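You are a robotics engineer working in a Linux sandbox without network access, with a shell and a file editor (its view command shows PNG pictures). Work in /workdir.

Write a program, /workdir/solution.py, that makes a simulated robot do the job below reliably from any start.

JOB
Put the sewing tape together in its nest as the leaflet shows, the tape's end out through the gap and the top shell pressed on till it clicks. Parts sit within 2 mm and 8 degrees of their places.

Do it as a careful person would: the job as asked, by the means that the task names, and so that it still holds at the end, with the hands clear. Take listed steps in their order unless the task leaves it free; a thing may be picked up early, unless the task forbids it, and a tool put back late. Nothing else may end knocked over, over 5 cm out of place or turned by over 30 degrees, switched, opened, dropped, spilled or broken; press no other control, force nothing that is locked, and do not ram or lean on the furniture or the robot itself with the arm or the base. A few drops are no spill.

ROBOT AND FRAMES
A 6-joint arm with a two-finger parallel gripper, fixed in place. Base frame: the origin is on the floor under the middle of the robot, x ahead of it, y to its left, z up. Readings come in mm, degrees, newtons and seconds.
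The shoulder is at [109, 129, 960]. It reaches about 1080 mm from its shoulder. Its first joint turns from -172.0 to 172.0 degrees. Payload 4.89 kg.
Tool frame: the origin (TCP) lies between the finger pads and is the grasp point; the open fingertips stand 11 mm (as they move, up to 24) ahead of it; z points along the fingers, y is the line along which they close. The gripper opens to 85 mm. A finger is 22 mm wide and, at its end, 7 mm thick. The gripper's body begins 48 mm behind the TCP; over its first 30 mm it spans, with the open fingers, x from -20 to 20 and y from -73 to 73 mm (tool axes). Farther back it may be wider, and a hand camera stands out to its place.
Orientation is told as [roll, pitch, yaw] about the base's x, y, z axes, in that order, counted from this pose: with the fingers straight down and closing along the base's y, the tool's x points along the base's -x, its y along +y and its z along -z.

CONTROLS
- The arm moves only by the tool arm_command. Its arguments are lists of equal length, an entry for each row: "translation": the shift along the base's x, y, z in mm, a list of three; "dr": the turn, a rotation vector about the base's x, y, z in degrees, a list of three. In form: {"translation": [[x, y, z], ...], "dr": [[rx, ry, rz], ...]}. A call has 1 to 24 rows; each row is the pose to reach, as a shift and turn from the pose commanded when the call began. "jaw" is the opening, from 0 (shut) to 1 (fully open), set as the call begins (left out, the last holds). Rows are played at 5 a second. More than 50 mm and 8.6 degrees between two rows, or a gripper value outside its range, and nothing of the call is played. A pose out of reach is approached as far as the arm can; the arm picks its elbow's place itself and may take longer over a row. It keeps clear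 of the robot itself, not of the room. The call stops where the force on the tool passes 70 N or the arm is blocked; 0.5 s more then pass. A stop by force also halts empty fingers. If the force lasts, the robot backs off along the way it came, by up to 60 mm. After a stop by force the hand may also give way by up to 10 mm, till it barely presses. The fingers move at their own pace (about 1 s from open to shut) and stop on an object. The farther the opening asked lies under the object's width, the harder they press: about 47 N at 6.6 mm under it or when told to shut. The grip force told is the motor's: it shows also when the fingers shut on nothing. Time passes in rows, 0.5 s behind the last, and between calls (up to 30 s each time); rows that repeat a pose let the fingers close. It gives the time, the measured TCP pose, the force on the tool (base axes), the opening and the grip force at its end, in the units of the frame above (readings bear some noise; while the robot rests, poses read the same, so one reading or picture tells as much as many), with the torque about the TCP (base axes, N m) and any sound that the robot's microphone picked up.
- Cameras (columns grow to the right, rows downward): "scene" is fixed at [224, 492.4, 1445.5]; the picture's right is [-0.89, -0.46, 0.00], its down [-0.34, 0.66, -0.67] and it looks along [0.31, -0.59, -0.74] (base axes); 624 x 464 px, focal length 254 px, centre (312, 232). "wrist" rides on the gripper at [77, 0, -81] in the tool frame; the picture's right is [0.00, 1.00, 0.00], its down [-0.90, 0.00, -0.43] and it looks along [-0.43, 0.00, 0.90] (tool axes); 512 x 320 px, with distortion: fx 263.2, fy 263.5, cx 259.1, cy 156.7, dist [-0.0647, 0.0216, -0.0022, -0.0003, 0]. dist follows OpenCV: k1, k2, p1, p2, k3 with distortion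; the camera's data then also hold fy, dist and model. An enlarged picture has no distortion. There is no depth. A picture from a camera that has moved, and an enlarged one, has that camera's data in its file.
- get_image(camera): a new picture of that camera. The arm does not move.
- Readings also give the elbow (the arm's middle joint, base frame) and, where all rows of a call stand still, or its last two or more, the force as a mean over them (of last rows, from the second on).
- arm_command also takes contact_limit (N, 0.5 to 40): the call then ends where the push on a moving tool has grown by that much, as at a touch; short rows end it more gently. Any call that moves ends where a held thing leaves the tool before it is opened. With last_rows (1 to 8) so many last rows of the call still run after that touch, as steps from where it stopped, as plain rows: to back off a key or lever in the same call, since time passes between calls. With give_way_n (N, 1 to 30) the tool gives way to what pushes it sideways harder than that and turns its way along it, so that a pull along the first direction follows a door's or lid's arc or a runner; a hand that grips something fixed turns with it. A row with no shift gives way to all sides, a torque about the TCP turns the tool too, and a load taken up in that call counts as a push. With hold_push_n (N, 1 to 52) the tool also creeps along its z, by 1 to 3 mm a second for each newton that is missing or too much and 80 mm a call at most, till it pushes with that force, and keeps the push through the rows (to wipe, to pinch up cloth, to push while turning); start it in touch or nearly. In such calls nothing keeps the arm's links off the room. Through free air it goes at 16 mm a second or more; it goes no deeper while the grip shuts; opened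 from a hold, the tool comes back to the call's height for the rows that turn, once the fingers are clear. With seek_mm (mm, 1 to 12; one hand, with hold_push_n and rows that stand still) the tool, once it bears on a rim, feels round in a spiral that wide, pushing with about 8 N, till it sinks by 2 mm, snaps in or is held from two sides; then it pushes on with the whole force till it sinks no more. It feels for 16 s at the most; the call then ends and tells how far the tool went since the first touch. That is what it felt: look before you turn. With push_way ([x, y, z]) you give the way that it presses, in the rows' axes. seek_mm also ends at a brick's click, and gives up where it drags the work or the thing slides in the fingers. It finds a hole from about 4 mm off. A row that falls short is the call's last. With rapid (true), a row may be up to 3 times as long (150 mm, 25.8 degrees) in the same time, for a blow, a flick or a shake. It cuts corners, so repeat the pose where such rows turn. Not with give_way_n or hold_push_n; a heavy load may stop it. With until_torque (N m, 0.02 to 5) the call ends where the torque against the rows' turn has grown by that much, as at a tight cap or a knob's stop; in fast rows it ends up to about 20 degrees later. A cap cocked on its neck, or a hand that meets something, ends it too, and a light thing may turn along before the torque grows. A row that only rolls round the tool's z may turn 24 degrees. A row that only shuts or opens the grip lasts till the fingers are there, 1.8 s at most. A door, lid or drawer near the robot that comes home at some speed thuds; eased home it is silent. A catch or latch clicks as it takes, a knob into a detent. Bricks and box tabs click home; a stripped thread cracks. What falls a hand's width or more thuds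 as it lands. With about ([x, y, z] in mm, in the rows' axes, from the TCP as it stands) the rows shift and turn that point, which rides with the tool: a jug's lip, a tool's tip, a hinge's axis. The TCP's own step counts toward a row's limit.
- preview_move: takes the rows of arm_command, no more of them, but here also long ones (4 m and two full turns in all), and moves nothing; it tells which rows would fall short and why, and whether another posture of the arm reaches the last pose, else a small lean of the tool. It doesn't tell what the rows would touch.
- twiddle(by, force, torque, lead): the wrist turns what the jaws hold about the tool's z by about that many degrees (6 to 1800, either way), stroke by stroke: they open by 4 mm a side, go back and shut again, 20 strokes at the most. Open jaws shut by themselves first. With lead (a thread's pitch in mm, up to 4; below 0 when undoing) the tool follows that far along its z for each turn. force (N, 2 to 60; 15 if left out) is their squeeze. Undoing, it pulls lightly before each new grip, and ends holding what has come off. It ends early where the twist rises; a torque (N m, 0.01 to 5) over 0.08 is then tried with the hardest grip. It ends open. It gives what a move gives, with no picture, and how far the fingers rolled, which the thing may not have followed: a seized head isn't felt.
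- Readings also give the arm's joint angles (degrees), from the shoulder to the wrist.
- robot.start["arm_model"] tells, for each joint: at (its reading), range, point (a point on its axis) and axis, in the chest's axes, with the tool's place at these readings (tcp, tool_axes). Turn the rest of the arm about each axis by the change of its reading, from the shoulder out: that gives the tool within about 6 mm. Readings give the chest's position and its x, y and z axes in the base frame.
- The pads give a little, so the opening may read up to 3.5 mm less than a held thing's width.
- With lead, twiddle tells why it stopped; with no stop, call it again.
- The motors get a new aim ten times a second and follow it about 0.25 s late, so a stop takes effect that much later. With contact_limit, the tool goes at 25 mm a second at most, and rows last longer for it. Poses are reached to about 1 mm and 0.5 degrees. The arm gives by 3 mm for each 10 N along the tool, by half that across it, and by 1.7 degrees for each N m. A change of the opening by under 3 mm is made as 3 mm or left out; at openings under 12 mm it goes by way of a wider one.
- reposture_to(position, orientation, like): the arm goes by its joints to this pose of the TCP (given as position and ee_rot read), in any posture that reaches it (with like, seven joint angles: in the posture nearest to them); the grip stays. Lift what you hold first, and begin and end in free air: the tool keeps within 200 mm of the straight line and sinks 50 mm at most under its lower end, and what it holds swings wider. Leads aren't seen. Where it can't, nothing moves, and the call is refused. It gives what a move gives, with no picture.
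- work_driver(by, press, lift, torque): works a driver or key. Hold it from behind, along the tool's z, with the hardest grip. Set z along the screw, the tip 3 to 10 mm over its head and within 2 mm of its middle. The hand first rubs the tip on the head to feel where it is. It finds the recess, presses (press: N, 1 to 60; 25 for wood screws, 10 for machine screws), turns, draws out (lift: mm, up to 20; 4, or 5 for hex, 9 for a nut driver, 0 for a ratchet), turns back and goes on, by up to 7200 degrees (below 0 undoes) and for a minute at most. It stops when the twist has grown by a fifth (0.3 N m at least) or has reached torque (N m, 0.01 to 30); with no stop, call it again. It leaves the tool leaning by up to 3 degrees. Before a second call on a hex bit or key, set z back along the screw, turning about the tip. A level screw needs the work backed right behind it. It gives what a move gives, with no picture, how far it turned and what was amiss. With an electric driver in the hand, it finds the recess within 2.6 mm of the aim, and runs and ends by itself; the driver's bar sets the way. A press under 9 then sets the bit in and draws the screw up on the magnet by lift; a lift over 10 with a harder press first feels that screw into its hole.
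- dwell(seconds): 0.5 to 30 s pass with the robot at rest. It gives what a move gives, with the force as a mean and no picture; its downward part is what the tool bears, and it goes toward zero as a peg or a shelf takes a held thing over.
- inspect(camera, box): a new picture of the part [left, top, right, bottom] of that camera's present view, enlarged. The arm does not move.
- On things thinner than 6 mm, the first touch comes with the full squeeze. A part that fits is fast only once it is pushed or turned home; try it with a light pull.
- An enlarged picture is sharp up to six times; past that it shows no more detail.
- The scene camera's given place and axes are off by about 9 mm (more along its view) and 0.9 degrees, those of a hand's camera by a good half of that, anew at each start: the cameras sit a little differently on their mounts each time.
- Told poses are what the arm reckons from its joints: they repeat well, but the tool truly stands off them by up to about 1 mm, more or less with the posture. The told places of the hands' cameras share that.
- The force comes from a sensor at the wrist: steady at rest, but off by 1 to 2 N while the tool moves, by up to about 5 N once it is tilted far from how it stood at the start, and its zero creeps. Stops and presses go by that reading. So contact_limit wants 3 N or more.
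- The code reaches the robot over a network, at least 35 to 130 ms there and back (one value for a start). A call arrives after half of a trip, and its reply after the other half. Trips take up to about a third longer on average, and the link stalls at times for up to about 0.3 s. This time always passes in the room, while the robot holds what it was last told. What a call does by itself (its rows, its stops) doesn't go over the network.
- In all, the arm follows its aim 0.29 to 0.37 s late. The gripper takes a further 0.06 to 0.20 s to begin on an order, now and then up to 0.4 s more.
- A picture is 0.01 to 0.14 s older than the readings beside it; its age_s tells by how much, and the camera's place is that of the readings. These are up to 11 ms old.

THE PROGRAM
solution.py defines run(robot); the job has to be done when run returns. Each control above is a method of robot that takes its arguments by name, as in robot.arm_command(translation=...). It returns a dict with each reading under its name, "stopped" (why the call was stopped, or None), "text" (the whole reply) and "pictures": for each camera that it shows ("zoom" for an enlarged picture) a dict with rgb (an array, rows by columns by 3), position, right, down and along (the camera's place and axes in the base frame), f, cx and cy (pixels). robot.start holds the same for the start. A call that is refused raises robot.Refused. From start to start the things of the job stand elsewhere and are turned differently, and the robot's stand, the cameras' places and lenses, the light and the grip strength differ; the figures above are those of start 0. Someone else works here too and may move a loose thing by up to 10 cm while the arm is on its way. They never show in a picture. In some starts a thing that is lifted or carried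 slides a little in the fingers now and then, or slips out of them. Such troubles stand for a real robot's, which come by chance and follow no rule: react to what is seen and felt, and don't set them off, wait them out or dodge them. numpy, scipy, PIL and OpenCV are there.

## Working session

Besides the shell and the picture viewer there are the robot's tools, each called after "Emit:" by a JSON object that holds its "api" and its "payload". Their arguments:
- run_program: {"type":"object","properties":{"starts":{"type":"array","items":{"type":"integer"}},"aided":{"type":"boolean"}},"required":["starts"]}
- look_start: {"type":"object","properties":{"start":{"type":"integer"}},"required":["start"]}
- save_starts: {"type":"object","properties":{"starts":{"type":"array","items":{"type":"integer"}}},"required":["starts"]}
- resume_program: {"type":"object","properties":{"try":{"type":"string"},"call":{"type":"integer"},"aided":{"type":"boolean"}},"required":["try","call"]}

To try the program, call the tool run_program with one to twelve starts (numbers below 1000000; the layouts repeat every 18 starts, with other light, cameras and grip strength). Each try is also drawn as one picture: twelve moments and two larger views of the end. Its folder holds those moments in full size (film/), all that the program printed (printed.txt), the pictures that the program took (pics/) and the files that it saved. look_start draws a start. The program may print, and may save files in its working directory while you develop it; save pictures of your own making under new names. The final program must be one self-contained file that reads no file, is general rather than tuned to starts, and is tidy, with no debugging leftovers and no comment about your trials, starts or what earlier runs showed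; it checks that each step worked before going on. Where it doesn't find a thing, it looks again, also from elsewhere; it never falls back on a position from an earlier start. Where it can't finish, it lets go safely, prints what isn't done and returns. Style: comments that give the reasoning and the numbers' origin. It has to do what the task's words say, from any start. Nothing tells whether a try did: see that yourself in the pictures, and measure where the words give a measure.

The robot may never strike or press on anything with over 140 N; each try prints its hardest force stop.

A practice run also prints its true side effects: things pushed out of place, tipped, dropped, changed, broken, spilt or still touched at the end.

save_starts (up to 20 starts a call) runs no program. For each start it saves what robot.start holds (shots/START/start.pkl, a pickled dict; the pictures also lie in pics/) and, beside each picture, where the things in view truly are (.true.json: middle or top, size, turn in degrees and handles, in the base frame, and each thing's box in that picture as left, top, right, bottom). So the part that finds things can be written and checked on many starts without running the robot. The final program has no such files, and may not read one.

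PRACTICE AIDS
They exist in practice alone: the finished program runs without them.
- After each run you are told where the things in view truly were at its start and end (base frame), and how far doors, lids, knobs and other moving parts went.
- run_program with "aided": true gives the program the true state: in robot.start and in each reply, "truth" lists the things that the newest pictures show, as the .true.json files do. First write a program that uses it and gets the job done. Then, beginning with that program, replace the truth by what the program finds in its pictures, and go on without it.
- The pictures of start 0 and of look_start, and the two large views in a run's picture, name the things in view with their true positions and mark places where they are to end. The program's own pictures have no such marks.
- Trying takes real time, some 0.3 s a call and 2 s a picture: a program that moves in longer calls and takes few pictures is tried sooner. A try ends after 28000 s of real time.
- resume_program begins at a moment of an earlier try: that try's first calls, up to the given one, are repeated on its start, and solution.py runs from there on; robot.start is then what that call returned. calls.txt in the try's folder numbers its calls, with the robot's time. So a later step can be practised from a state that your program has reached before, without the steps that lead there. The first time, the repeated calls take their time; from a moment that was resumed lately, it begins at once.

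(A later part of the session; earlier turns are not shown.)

Emit:
{"api": "run_program", "payload": {"starts": [0], "aided": true}}

```text
start 0: the program ran to its end; ended at 6 s after 9 calls; force stops 0; side effects: none; picture: runs/002_start0/film.png
truly, at the start (base frame, mm): lower tape shell middle [594.0, 137.0, 740.0], turned 180.0 degrees; spring drum middle [544.0, 367.0, 734.0], turned 76.0 degrees; tape spool middle [491.0, 222.0, 737.0], turned -20.0 degrees; brake ring middle [853.0, 294.0, 751.0], turned -5.0 degrees; button spring middle [714.0, 306.0, 745.0], turned -110.0 degrees; rewind button middle [726.0, 98.0, 735.0], turned 55.0 degrees; top tape shell middle [488.0, 117.0, 738.0], turned 122.0 degrees
truly, at the end (base frame, mm): lower tape shell middle [594.0, 137.0, 740.0], turned 180.0 degrees; spring drum middle [544.0, 367.0, 734.0], turned 76.0 degrees; tape spool middle [491.0, 222.0, 737.0], turned -20.0 degrees; brake ring middle [853.0, 294.0, 751.0], turned -5.0 degrees; button spring middle [714.0, 306.0, 745.0], turned -110.0 degrees; top tape shell middle [488.0, 117.0, 738.0], turned 122.0 degrees; small parts board middle [825.0, 268.0, 741.0], turned -5.0 degrees; sewing tape leaflet middle [601.0, 536.0, 863.0], turned -4.0 degrees; press ram middle [1077.0, 327.0, 797.0], turned 0.0 degrees; eyelet die middle [1077.0, 265.0, 754.0], turned 0.0 degrees
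, 'centre': [853.0, 294.0, 751.0], 'size': [35.0, 36.0, 4.0], 'yaw': -5.0, 'tilt': 0, 'foot_top_z': [749.0, 753.0]}, {'name': 'button spring', 'centre': [714.0, 306.0, 745.0], 'size': [8.0, 9.0, 7.0], 'yaw': -110.0, 'tilt': 0, 'foot_top_z': [742.0, 749.0]}, {'name': 'top tape shell', 'centre': [488.0, 117.0, 738.0], 'size': [54.0, 54.0, 16.0], 'yaw': 122.0, 'tilt': 0, 'foot_top_z': [730.0, 746.0]}, {'name': 'small parts board', 'centre': [825.0, 268.0, 741.0], 'size': [110.0, 120.0, 22.0], 'yaw': -5.0, 'tilt': 0, 'foot_top_z': [730.0, 752.0]}, {'name': 'sewing tape leaflet', 'centre': [601.0, 536.0, 863.0], 'size': [420.0, 193.0, 265.0], 'yaw': -4.0, 'tilt': 0, 'foot_top_z': [730.0, 995.0]}, {'name': 'press ram', 'centre': [1077.0, 327.0, 797.0], 'size': [26.0, 26.0, 110.0], 'yaw': 0.0, 'tilt': 0, 'foot_top_z': [742.0, 852.0]}, {'name': 'eyelet die', 'centre': [1077.0, 265.0, 754.0], 'size': [22.0, 22.0, 24.0], 'yaw': 0.0, 'tilt': 0, 'foot_top_z': [742.0, 766.0]}]
1.91 times; it has an f, cx and cy of its own {'position': array([680.6, 192. , 962.1]), 'right': array([-1.    ,  0.0046, -0.0025]), 'down': array([5.000e-04, 5.650e-01, 8.251e-01]), 'along': array([ 0.0053,  0.8251, -0.565 ]), 'f': 502.6, 'cx': 517.9, 'cy': 311.7, 'age_s': 0.031, 'rgb': (320, 512, 3)}
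1.91 times; it has an f, cx and cy of its own {'position': array([680.6, 192. , 962.1]), 'right': array([-1.    ,  0.0048, -0.0025]), 'down': array([6.000e-04, 5.650e-01, 8.251e-01]), 'along': array([ 0.0054,  0.8251, -0.565 ]), 'f': 502.0, 'cx': 5.8, 'cy': 311.7, 'age_s': 0.034, 'rgb': (320, 512, 3)}
1.90 times; it has an f, cx and cy of its own {'position': array([680.6, 192. , 962.1]), 'right': array([-1.    ,  0.0049, -0.0025]), 'down': array([7.000e-04, 5.650e-01, 8.251e-01]), 'along': array([ 0.0055,  0.8251, -0.565 ]), 'f': 500.9, 'cx': 517.8, 'cy': 111.7, 'age_s': 0.037, 'rgb': (320, 512, 3)}
1.90 times; it has an f, cx and cy of its own {'position': array([680.6, 192. , 962.2]), 'right': array([-1.    ,  0.005 , -0.0025]), 'down': array([7.000e-04, 5.650e-01, 8.251e-01]), 'along': array([ 0.0056,  0.8251, -0.565 ]), 'f': 500.7, 'cx': 5.8, 'cy': 111.7, 'age_s': 0.027, 'rgb': (320, 512, 3)}
1.95 times; it has an f, cx and cy of its own {'position': array([680.6, 192. , 962.2]), 'right': array([-1.    ,  0.0051, -0.0025]), 'down': array([8.000e-04, 5.650e-01, 8.251e-01]), 'along': array([ 0.0057,  0.8251, -0.565 ]), 'f': 514.3, 'cx': 262.1, 'cy': 233.0, 'age_s': 0.041, 'rgb': (320, 512, 3)}
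```

```bash
cd /workdir; ls -R runs/002_start0; cat runs/002_start0/calls.txt; cut -c1-600 runs/002_start0/printed.txt
```

```text
runs/002_start0:
calls.txt
film
film.png
pics
printed.txt
solution.py

runs/002_start0/film:
00_0s.png
01_0s.png
02_0s.png
03_6s.png
04_6s.png
05_6s.png
06_6s.png
07_6s.png
08_6s.png
09_6s.png
10_6s.png
11_6s.png

runs/002_start0/pics:
000_scene.json
000_scene.png
000_wrist.json
000_wrist.png
002_wrist.json
002_wrist.png
005_wrist.json
005_wrist.png
006_zoom.json
006_zoom.png
007_zoom.json
007_zoom.png
008_zoom.json
008_zoom.png
009_zoom.json
009_zoom.png
010_zoom.json
010_zoom.png
1 2.3 s arm_command
2 2.4 s get_image
3 5.7 s arm_command
4 5.8 s get_image
5 5.8 s inspect
6 5.9 s inspect
7 6.0 s inspect
8 6.1 s inspect
9 6.2 s inspect
dict_keys(['stopped', 'text', 'time', 'position', 'ee_rot', 'ft_force', 'ft_torque', 'finger_gap', 'finger_force', 'joint angles', 'elbow', 'chest position', 'chest axes', 'truth', 'pictures', 'arm_model'])
[{'name': 'lower tape shell', 'centre': [594.0, 137.0, 740.0], 'size': [54.0, 62.0, 21.0], 'yaw': 180.0, 'tilt': 0, 'foot_top_z': [730.0, 751.0]}, {'name': 'spring drum', 'centre': [544.0, 367.0, 734.0], 'size': [19.0, 20.0, 8.0], 'yaw': 76.0, 'tilt': 0, 'foot_top_z': [730.0, 738.0]}, {'name': 'tape spool', 'centre': [491.0, 222.0, 737.0], 'size': [45.0, 61.0, 14.0], 'yaw': -20.0, 'tilt': 0, 'foot_top_z': [730.0, 744.0]}, {'name': 'brake ring', 'centre': [853.0, 294.0, 751.0], 'size': [35.0, 36.0, 4.0], 'yaw': -5.0, 'tilt': 0, 'foot_top_z': [749.0, 753.0]}, {'name': 'button spring', 'centre': 
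time: 2.3
position: [599.4, 200.4, 949.8]
ee_rot: [0.0, 0.0, 0.0]
ft_force: [0.2, -0.8, 0.4]
ft_torque: [0.11, 0.0, 0.01]
finger_gap: 85.2
finger_force: 0.2
joint angles: [6.9, 15.1, 0.0, 102.0, 117.1, 90.0, 6.9]
elbow: [169.1, 19.9, 1370.0]
joints allow a turn about the tool's z of: [160.0, -180.0]
chest position: [-0.1, -0.2, 959.8]
chest axes: [[1.0, 0.0001, 0.0], [-0.0001, 1.0, 0.0], [0.0, 0.0, 1.0]]
dict_keys(['stopped', 'text', 'time', 'position', 'ee_rot', 'ft_force', 'ft_torque', 'finger_gap', 'finger_force', 'joint angles', 'elbow', "joints allow a turn about the tool's z of", 'chest position', 'chest axes', 'truth', 'pictures']) dict_keys([])
[{'name': 'lower tape shell', 'centre': [594.0, 137.0, 740.0], 'size': [54.0, 62.0, 21.0], 'yaw': 180.0, 'tilt': 0, 'foot_top_z': [730.0, 751.0]}, {'name': 'spring drum', 'centre': [544.0, 367.0, 734.0], 'size': [19.0, 20.0, 8.0], 'yaw': 76.0, 'tilt': 0, 'foot_top_z': [730.0, 738.0]}, {'name': 'tape spool', 'centre': [491.0, 222.0, 737.0], 'size': [45.0, 61.0, 14.0], 'yaw': -20.0, 'tilt': 0, 'foot_top_z': [730.0, 744.0]}, {'name': 'brake ring', 'centre': [853.0, 294.0, 751.0], 'size': [35.0, 36.0, 4.0], 'yaw': -5.0, 'tilt': 0, 'foot_top_z': [749.0, 753.0]}, {'name': 'button spring', 'centre': 
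taken
[{'name': 'lower tape shell', 'centre': [594.0, 137.0, 740.0], 'size': [54.0, 62.0, 21.0], 'yaw': 180.0, 'tilt': 0, 'foot_top_z': [730.0, 751.0]}, {'name': 'spring drum', 'centre': [544.0, 367.0, 734.0], 'size': [19.0, 20.0, 8.0], 'yaw': 76.0, 'tilt': 0, 'foot_top_z': [730.0, 738.0]}, {'name': 'tape spool', 'centre': [491.0, 222.0, 737.0], 'size': [45.0, 61.0, 14.0], 'yaw': -20.0, 'tilt': 0, 'foot_top_z': [730.0, 744.0]}, {'name': 'brake ring', 'centre': [853.0, 294.0, 751.0], 'size': [35.0, 36.0, 4.0], 'yaw': -5.0, 'tilt': 0, 'foot_top_z': [749.0, 753.0]}, {'name': 'button spring', 'centre': 
time: 5.7
position: [680.4, 299.9, 930.1]
ee_rot: [-0.1, -30.1, 89.9]
ft_force: [0.3, 0.9, -1.1]
ft_torque: [-0.03, 0.05, 0.03]
finger_gap: 85.2
finger_force: 0.1
joint angles: [4.1, 27.3, 0.0, 93.8, 123.7, 60.0, -85.1]
elbow: [253.9, 21.0, 1338.1]
joints allow a turn about the tool's z of: [260.0, -90.0]
chest position: [-0.1, -0.2, 959.8]
chest axes: [[1.0, 0.0, 0.0], [0.0, 1.0, 0.0], [0.0, 0.0, 1.0]]
[{'name': 'lower tape shell', 'centre': [594.0, 137.0, 740.0], 'size': [54.0, 62.0, 21.0], 'yaw': 180.0, 'tilt': 0, 'foot_top_z': [730.0, 751.0]}, {'name': 'spring drum', 'centre': [544.0, 367.0, 734.0], 'size': [19.0, 20.0, 8.0], 'yaw': 76.0, 'tilt': 0, 'foot_top_z': [730.0, 738.0]}, {'name': 'tape spool', 'centre': [491.0, 222.0, 737.0], 'size': [45.0, 61.0, 14.0], 'yaw': -20.0, 'tilt': 0, 'foot_top_z': [730.0, 744.0]}, {'name': 'brake ring', 'centre': [853.0, 294.0, 751.0], 'size': [35.0, 36.0, 4.0], 'yaw': -5.0, 'tilt': 0, 'foot_top_z': [749.0, 753.0]}, {'name': 'button spring', 'centre': 
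1.91 times; it has an f, cx and cy of its own {'position': array([680.6, 192. , 962.1]), 'right': array([-1.    ,  0.0046, -0.0025]), 'down': array([5.000e-04, 5.650e-01, 8.251e-01]), 'along': array([ 0.0053,  0.8251, -0.565 ]), 'f': 502.6, 'cx': 517.9, 'cy': 311.7, 'age_s': 0.031, 'rgb': (320, 512, 3)}
1.91 times; it has an f, cx and cy of its own {'position': array([680.6, 192. , 962.1]), 'right': array([-1.    ,  0.0048, -0.0025]), 'down': array([6.000e-04, 5.650e-01, 8.251e-01]), 'along': array([ 0.0054,  0.8251, -0.565 ]), 'f': 502.0, 'cx': 5.8, 'cy': 311.7, 'age_s': 0.034, 'rgb': (320, 512, 3)}
1.90 times; it has an f, cx and cy of its own {'position': array([680.6, 192. , 962.1]), 'right': array([-1.    ,  0.0049, -0.0025]), 'down': array([7.000e-04, 5.650e-01, 8.251e-01]), 'along': array([ 0.0055,  0.8251, -0.565 ]), 'f': 500.9, 'cx': 517.8, 'cy': 111.7, 'age_s': 0.037, 'rgb': (320, 512, 3)}
1.90 times; it has an f, cx and cy of its own {'position': array([680.6, 192. , 962.2]), 'right': array([-1.    ,  0.005 , -0.0025]), 'down': array([7.000e-04, 5.650e-01, 8.251e-01]), 'along': array([ 0.0056,  0.8251, -0.565 ]), 'f': 500.7, 'cx': 5.8, 'cy': 111.7, 'age_s': 0.027, 'rgb': (320, 512, 3)}
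1.95 times; it has an f, cx and cy of its own {'position': array([680.6, 192. , 962.2]), 'right': array([-1.    ,  0.0051, -0.0025]), 'down': array([8.000e-04, 5.650e-01, 8.251e-01]), 'along': array([ 0.0057,  0.8251, -0.565 ]), 'f': 514.3, 'cx': 262.1, 'cy': 233.0, 'age_s': 0.041, 'rgb': (320, 512, 3)}
```

View /workdir/runs/002_start0/film.png

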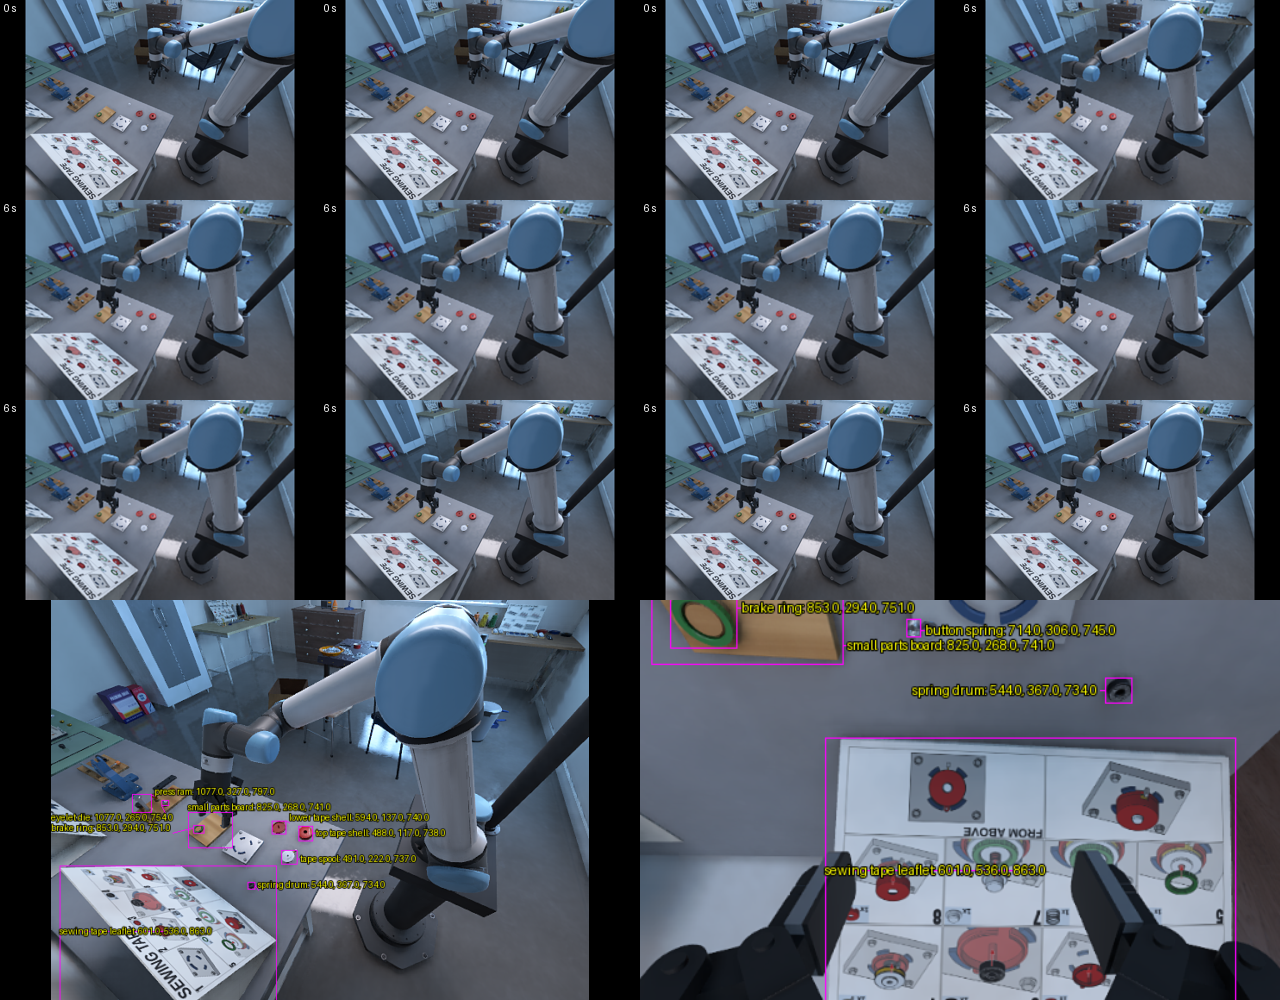

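```bash
cd /workdir; cat > solution.py <<'EOF'
import numpy as np, cv2
from scipy.spatial.transform import Rotation as Rot
R0=np.diag([-1.,1,-1])
class Arm:
    def __init__(s,robot):
        s.r=robot; s.p=np.array(robot.start['position'],float)
        s.R=Rot.from_euler('xyz',robot.start['ee_rot'],degrees=True)
    def go(s,p,R=None,**kw):
        p=np.array(p,float); R=s.R if R is None else R
        rv=(R*s.R.inv()).as_rotvec(degrees=True); d=p-s.p
        n=int(max(1,np.ceil(np.linalg.norm(d)/40),np.ceil(np.linalg.norm(rv)/8)))
        k=0
        while k<n:
            m=min(23,n-k)
            f=[(i+1)/n for i in range(m)]+[m/n]
            o=s.r.arm_command(translation=[(d*x).tolist() for x in f],dr=[(rv*x).tolist() for x in f],**kw)
            k+=m
        s.p=p;s.R=R
        return o
def proj(c,P):
    d=np.array(P)-c['position']
    return c['cx']+c['f']*d@c['right']/(d@c['along']), c['cy']+c['f']*d@c['down']/(d@c['along'])
def run(robot):
    a=Arm(robot)
    a.go([600,200,1000])
    R=Rot.from_euler('z',90,degrees=True)*Rot.from_euler('y',-45,degrees=True)
    C=np.array([601,536,863.]); up=np.array([0,0.59,0.81]); rt=np.array([1,-0.07,0]); n=np.array([0,-0.81,0.59])
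    k=0
    for v in (90,5,-90):
      for u in (-100,100):
        T=C+up*v+rt*u
        Rm=R.as_matrix()@R0
        look=Rm@np.array([-0.2,0,0.98])
        cam=T-look*270
        a.go(cam-Rm@np.array([77,0,-81]),R)
        c=robot.get_image(camera='wrist')['pictures']['wrist']
        for du in (-50,50):
            x,y=proj(c,T+rt*du)
            z=robot.inspect(camera='wrist',box=[int(x-80),int(y-50),int(x+80),int(y+50)])['pictures']['zoom']
            cv2.imwrite(f'leaf{k:02d}.png',z['rgb'][::-1,::-1,::-1]); k+=1
EOF
```

```text
(no output)
```

Emit:
{"api": "run_program", "payload": {"starts": [0]}}

```text
start 0: the program ran to its end; ended at 18 s after 25 calls; force stops 0; side effects: none; picture: runs/003_start0/film.png
truly, at the start (base frame, mm): lower tape shell middle [594.0, 137.0, 740.0], turned 180.0 degrees; spring drum middle [544.0, 367.0, 734.0], turned 76.0 degrees; tape spool middle [491.0, 222.0, 737.0], turned -20.0 degrees; brake ring middle [853.0, 294.0, 751.0], turned -5.0 degrees; button spring middle [714.0, 306.0, 745.0], turned -110.0 degrees; rewind button middle [726.0, 98.0, 735.0], turned 55.0 degrees; top tape shell middle [488.0, 117.0, 738.0], turned 122.0 degrees
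truly, at the end (base frame, mm): lower tape shell middle [594.0, 137.0, 740.0], turned 180.0 degrees; spring drum middle [544.0, 367.0, 734.0], turned 76.0 degrees; tape spool middle [491.0, 222.0, 737.0], turned -20.0 degrees; brake ring middle [853.0, 294.0, 751.0], turned -5.0 degrees; top tape shell middle [488.0, 117.0, 738.0], turned 122.0 degrees; sewing tape leaflet middle [601.0, 536.0, 863.0], turned -4.0 degrees; small parts board middle [825.0, 268.0, 741.0], turned -5.0 degrees; press ram middle [1077.0, 327.0, 797.0], turned 0.0 degrees; eyelet die middle [1077.0, 265.0, 754.0], turned 0.0 degrees
truly, parts that move: light switch rocker turns from -7 (shut) to 7 (open) degrees: 7 at the start, 7 to 7 on the way, 7 at the end
```

```bash
cd /workdir; ls runs/003_start0; python3 -c "
from PIL import Image
W=Image.new('RGB',(512*4,320*3))
for i in range(12):
    W.paste(Image.open(f'runs/003_start0/leaf{i:02d}.png'),((i%4)*512,(i//4)*320))
W.save('pics/leaf.png')
"
```

```text
calls.txt
film
film.png
leaf00.png
leaf01.png
leaf02.png
leaf03.png
leaf04.png
leaf05.png
leaf06.png
leaf07.png
leaf08.png
leaf09.png
leaf10.png
leaf11.png
pics
printed.txt
solution.py
```

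View /workdir/pics/leaf.png

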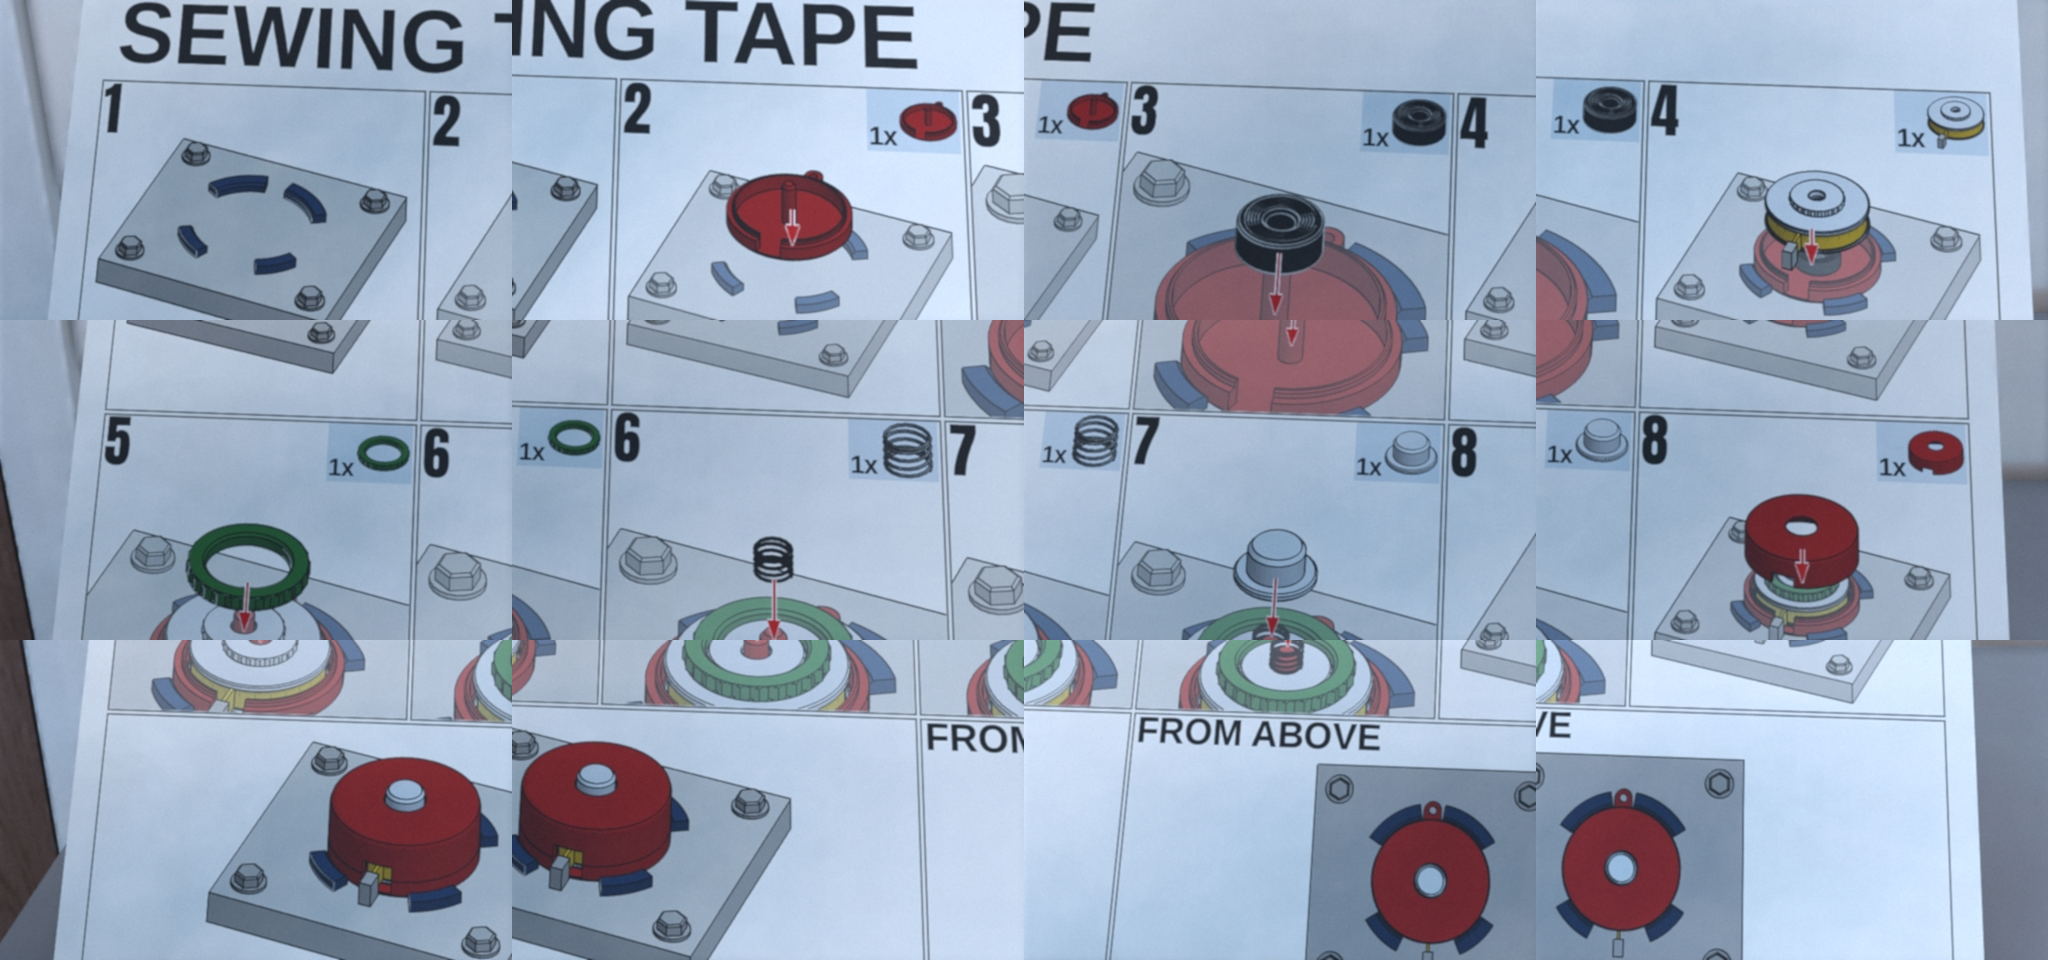

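```bash
cd /workdir; mkdir -p dev; cat > dev/common.py <<'EOF'
import numpy as np, cv2, pickle
from scipy.spatial.transform import Rotation as Rot
R0=np.diag([-1.,1,-1])
class Arm:
    def __init__(s,robot):
        s.r=robot; s.p=np.array(robot.start['position'],float)
        s.R=Rot.from_euler('xyz',robot.start['ee_rot'],degrees=True)
    def go(s,p,R=None,**kw):
        p=np.array(p,float); R=s.R if R is None else R
        rv=(R*s.R.inv()).as_rotvec(degrees=True); d=p-s.p
        n=int(max(1,np.ceil(np.linalg.norm(d)/40),np.ceil(np.linalg.norm(rv)/8)))
        k=0
        while k<n:
            m=min(23,n-k)
            f=[(i+1)/n for i in range(m)]+[m/n]
            o=s.r.arm_command(translation=[(d*x).tolist() for x in f],dr=[(rv*x).tolist() for x in f],**kw)
            k+=m
        s.p=p;s.R=R
        return o
def proj(c,P):
    d=np.array(P)-c['position']
    return c['cx']+c['f']*d@c['right']/(d@c['along']), c['cy']+c['f']*d@c['down']/(d@c['along'])
def RZ(a): return Rot.from_euler('z',a,degrees=True)
def RY(a): return Rot.from_euler('y',a,degrees=True)
def view(a,T,yaw,tilt,dist,size,name,look=(-0.2,0,0.98)):
    R=RZ(yaw)*RY(tilt); Rm=R.as_matrix()@R0
    l=Rm@np.array(look)
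    a.go(np.array(T)-l*dist-Rm@np.array([77,0,-81]),R)
    c=a.r.get_image(camera='wrist')['pictures']['wrist']
    x,y=proj(c,T); h=max(27,size/2*c['f']/dist); w=h*1.6
    z=a.r.inspect(camera='wrist',box=[int(x-w),int(y-h),int(x+w),int(y+h)])['pictures']['zoom']
    cv2.imwrite(name+'.png',z['rgb'][:,:,::-1]); pickle.dump(z,open(name+'.pkl','wb'))
    return z
EOF
cat dev/common.py > solution.py; cat >> solution.py <<'EOF'
def run(robot):
    a=Arm(robot)
    a.go([600,200,900])
    P={'low':([594,137,738],75),'drum':([544,367,734],30),'spool':([491,222,737],75),'ring':([853,294,748],60),'spring':([714,306,745],25),'button':([726,98,735],30),'top':([488,117,738],70),'nest':([672,255,742],150),'board':([825,268,741],170)}
    for n,(T,sz) in P.items():
        d=135 if sz<100 else 230
        a.go(a.p+[0,0,60])
        view(a,T,0,11.5,d,sz,f'{n}_0')
        a.go(a.p+[0,0,30])
        view(a,T,0,-35,d+45,sz,f'{n}_1')
        a.go(a.p+[0,0,30])
        view(a,T,80,-35,d+45,sz,f'{n}_2')
EOF
```

```text
(no output)
```

Emit:
{"api": "run_program", "payload": {"starts": [0], "aided": true}}

```text
start 0: the program crashed; ended at 92 s after 89 calls; force stops 0; side effects: none; picture: runs/004_start0/film.png
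truly, at the start (base frame, mm): lower tape shell middle [594.0, 137.0, 740.0], turned 180.0 degrees; spring drum middle [544.0, 367.0, 734.0], turned 76.0 degrees; tape spool middle [491.0, 222.0, 737.0], turned -20.0 degrees; brake ring middle [853.0, 294.0, 751.0], turned -5.0 degrees; button spring middle [714.0, 306.0, 745.0], turned -110.0 degrees; rewind button middle [726.0, 98.0, 735.0], turned 55.0 degrees; top tape shell middle [488.0, 117.0, 738.0], turned 122.0 degrees
truly, at the end (base frame, mm): lower tape shell middle [594.0, 137.0, 740.0], turned 180.0 degrees; spring drum middle [544.0, 367.0, 734.0], turned 76.0 degrees; tape spool middle [491.0, 222.0, 737.0], turned -20.0 degrees; brake ring middle [853.0, 294.0, 751.0], turned -5.0 degrees; button spring middle [714.0, 306.0, 745.0], turned -110.0 degrees; rewind button middle [726.0, 98.0, 735.0], turned 55.0 degrees; top tape shell middle [488.0, 117.0, 738.0], turned 122.0 degrees; small parts board middle [825.0, 268.0, 741.0], turned -5.0 degrees; sewing tape leaflet middle [601.0, 536.0, 863.0], turned -4.0 degrees; tooling rack middle [1105.0, 265.0, 752.0], turned 0.0 degrees
Traceback (most recent call last):
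  File "solution.py", line 41, in run
    view(a,T,0,11.5,d,sz,f'{n}_0')
    ~~~~^^^^^^^^^^^^^^^^^^^^^^^^^^
  File "solution.py", line 31, in view
    z=a.r.inspect(camera='wrist',box=[int(x-w),int(y-h),int(x+w),int(y+h)])['pictures']['zoom']
      ~~~~~~~~~~~^^^^^^^^^^^^^^^^^^^^^^^^^^^^^^^^^^^^^^^^^^^^^^^^^^^^^^^^^^
Refused: -2 is not a number from 0 to 320
```

```bash
cd /workdir; cat > dev/mont.py <<'EOF'
import sys
from PIL import Image, ImageDraw
def mont(files,out,cols,scale=1.0,label=True):
    ims=[Image.open(f).convert('RGB') for f in files]
    ims=[i.resize((int(i.width*scale),int(i.height*scale)),Image.LANCZOS) for i in ims]
    w=max(i.width for i in ims);h=max(i.height for i in ims)
    W=Image.new('RGB',(w*cols,h*((len(ims)+cols-1)//cols)))
    for k,i in enumerate(ims):
        if label: ImageDraw.Draw(i).text((3,3),'/'.join(files[k].split('/')[-3:])[-40:],fill=(255,255,0))
        W.paste(i,((k%cols)*w,(k//cols)*h))
    W.save(out)
if __name__=='__main__':
    mont(sys.argv[4:],sys.argv[1],int(sys.argv[2]),float(sys.argv[3]))
EOF
R=runs/004_start0; python3 dev/mont.py pics/a.png 3 1 $R/low_?.png $R/drum_?.png $R/spool_?.png $R/ring_?.png;  python3 dev/mont.py pics/b.png 3 1 $R/spring_?.png $R/button_?.png $R/top_?.png $R/nest_?.png
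```

```text
Traceback (most recent call last):
  File "/workdir/dev/mont.py", line 13, in <module>
    mont(sys.argv[4:],sys.argv[1],int(sys.argv[2]),float(sys.argv[3]))
    ~~~~^^^^^^^^^^^^^^^^^^^^^^^^^^^^^^^^^^^^^^^^^^^^^^^^^^^^^^^^^^^^^^
  File "/workdir/dev/mont.py", line 4, in mont
    ims=[Image.open(f).convert('RGB') for f in files]
         ~~~~~~~~~~^^^
FileNotFoundError: [Errno 2] No such file or directory: 'runs/004_start0/nest_?.png'
```

View /workdir/pics/a.png

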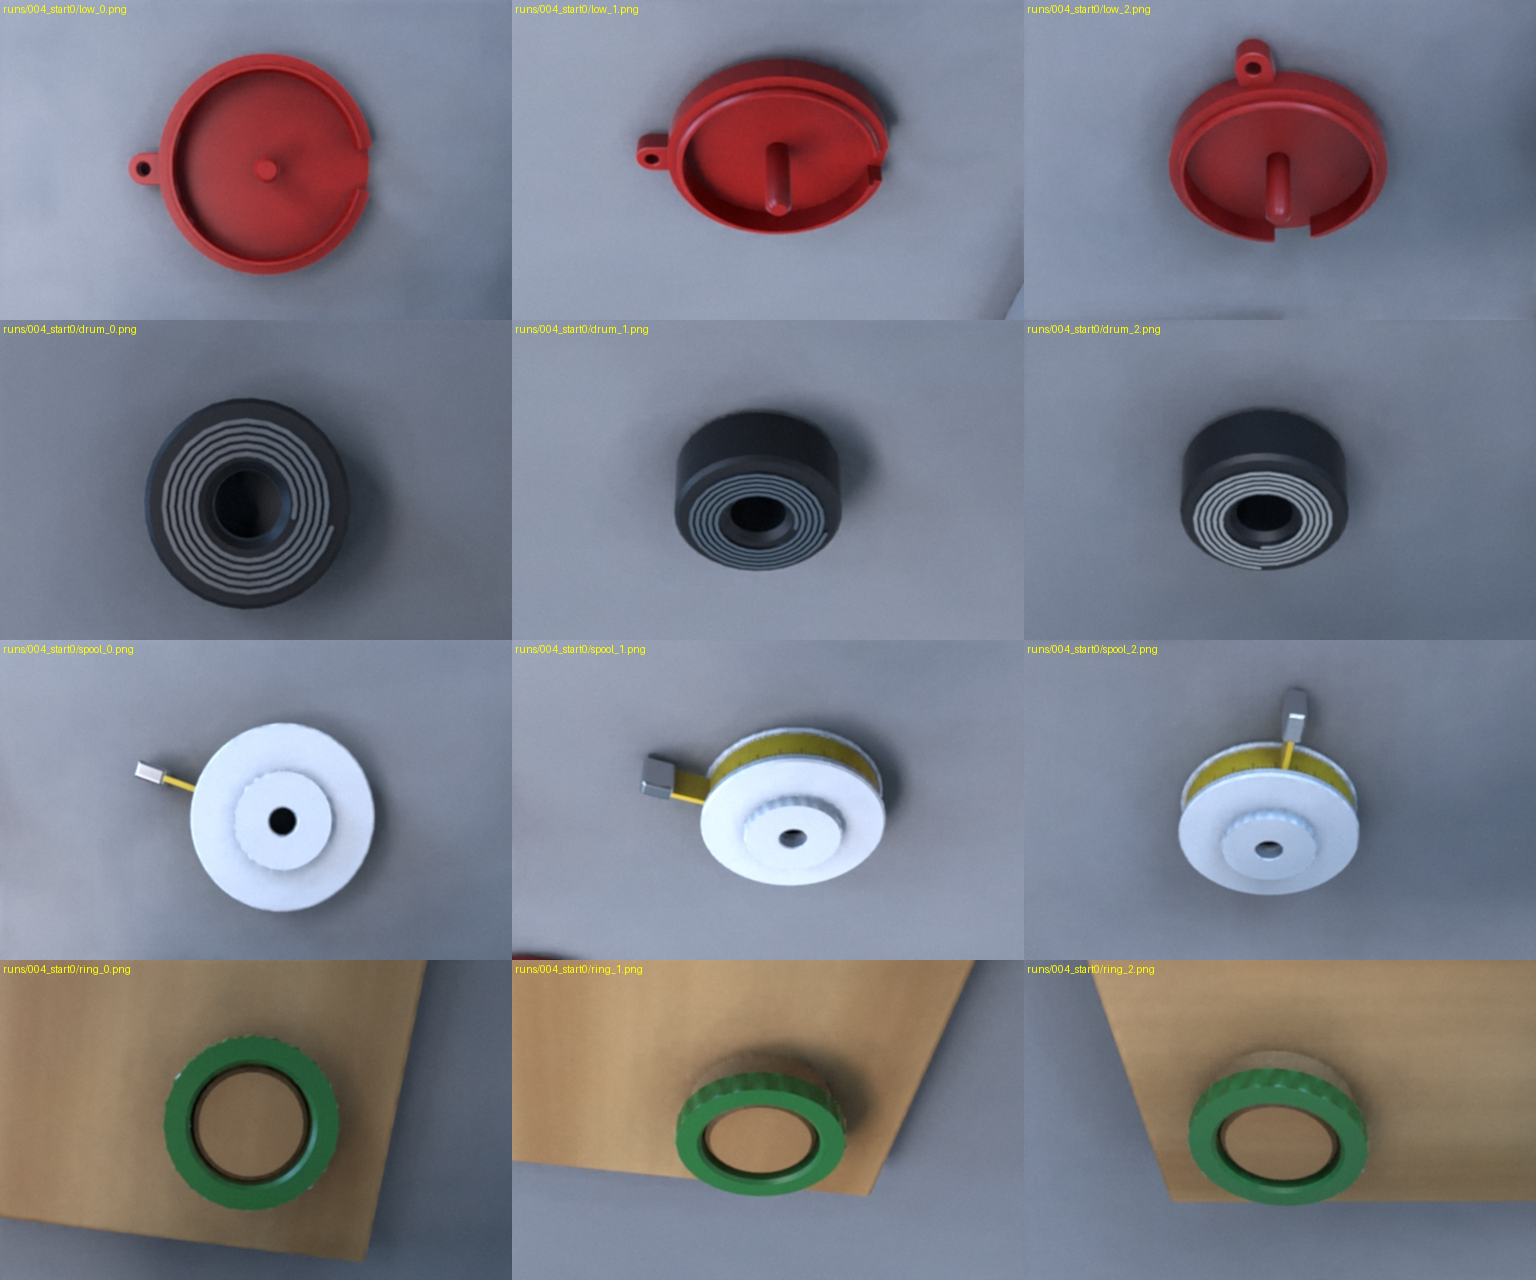

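View /workdir/pics/b.png

```text
The path /workdir/pics/b.png does not exist. Please provide a valid path.
```

View /workdir/pics/b.png

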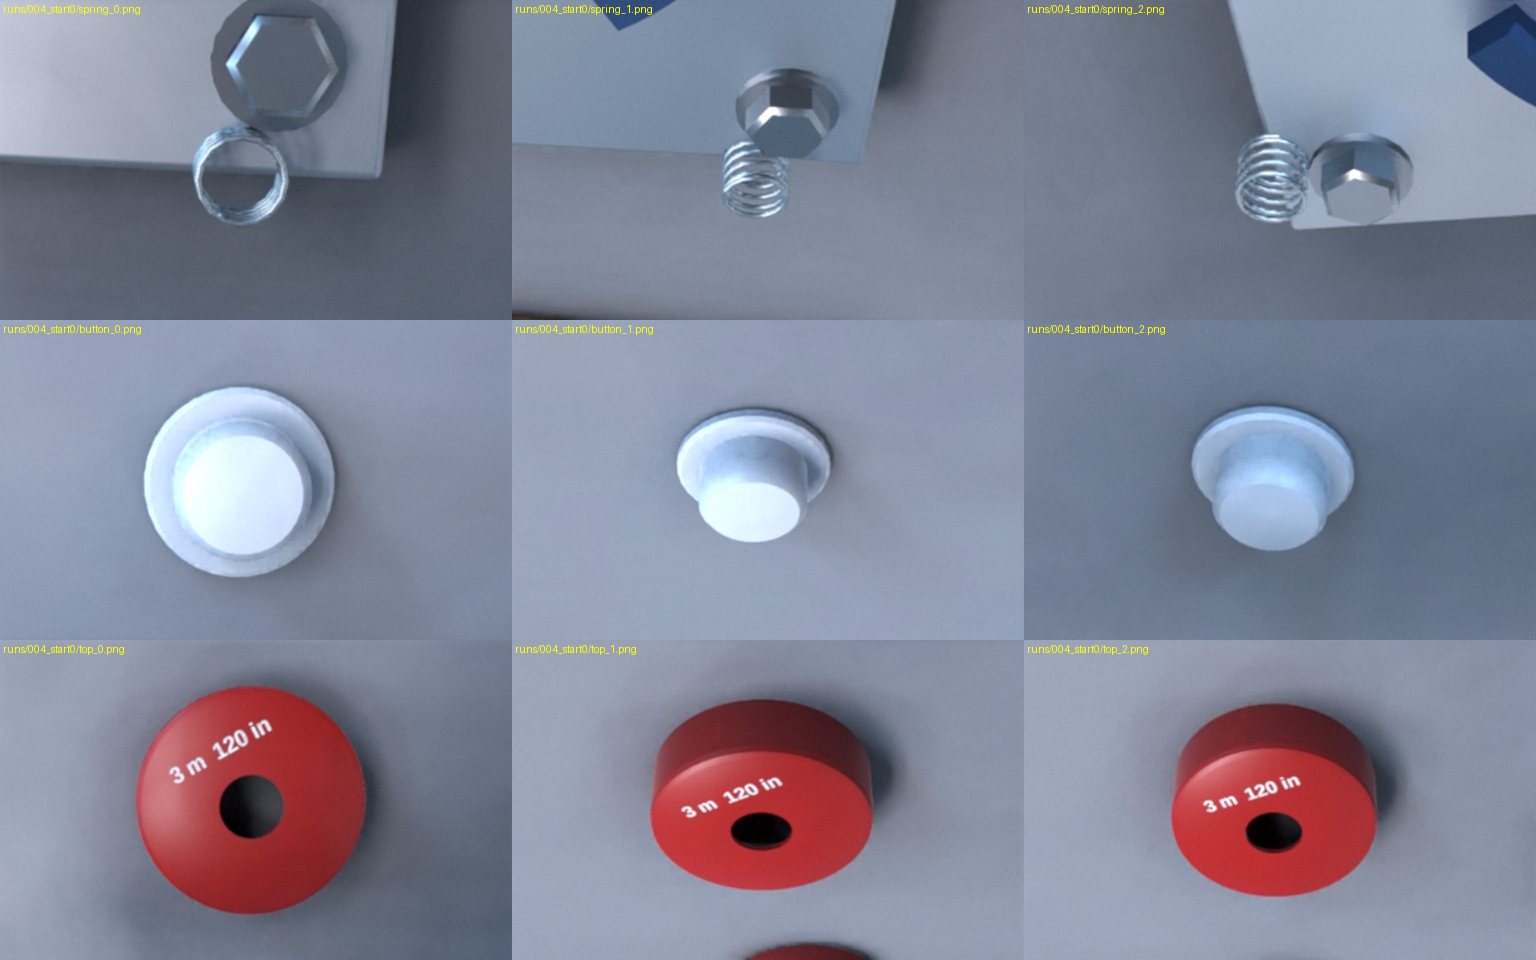

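```bash
cd /workdir; python3 - <<'EOF'
s=open('dev/common.py').read()
s=s.replace("box=[int(x-w),int(y-h),int(x+w),int(y+h)]","box=[int(max(0,x-w)),int(max(0,y-h)),int(min(512,x+w)),int(min(320,y+h))]")
open('dev/common.py','w').write(s)
EOF
cat dev/common.py > solution.py; cat >> solution.py <<'EOF'
def run(robot):
    a=Arm(robot)
    T={}
    def upd(o):
        for t in o.get('truth',[]): T[t['name']]=t
    upd(robot.start)
    a.go([a.p[0],min(a.p[1],250),1040])
    pics=[]
    R=RY(11.5); Rm=R.as_matrix()@R0
    for x,y in ((540,200),(720,200),(900,200)):
        a.go(np.array([x,y,1110])-Rm@np.array([77,0,-81]),R)
        o=robot.get_image(camera='wrist'); upd(o); pics.append(o['pictures']['wrist'])
        for box in ([50,20,270,180],[242,20,462,180]):
            o=robot.inspect(camera='wrist',box=box); upd(o); pics.append(o['pictures']['zoom'])
    pickle.dump(pics,open('survey.pkl','wb'))
    for n,k in (('button spring','spring'),('rewind button','button'),('spring drum','drum'),('brake ring','ring'),('top tape shell','top'),('lower tape shell','low'),('tape spool','spool')):
        if n not in T: print('not seen',n); continue
        a.go([a.p[0],a.p[1],900])
        view(a,T[n]['centre'],0,11.5,170,80,f'{k}_0')
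        if k in ('spring','button'):
            view(a,T[n]['centre'],0,-25,200,60,f'{k}_1')
    pickle.dump(T,open('truth.pkl','wb'))
EOF
```

```text
(no output)
```

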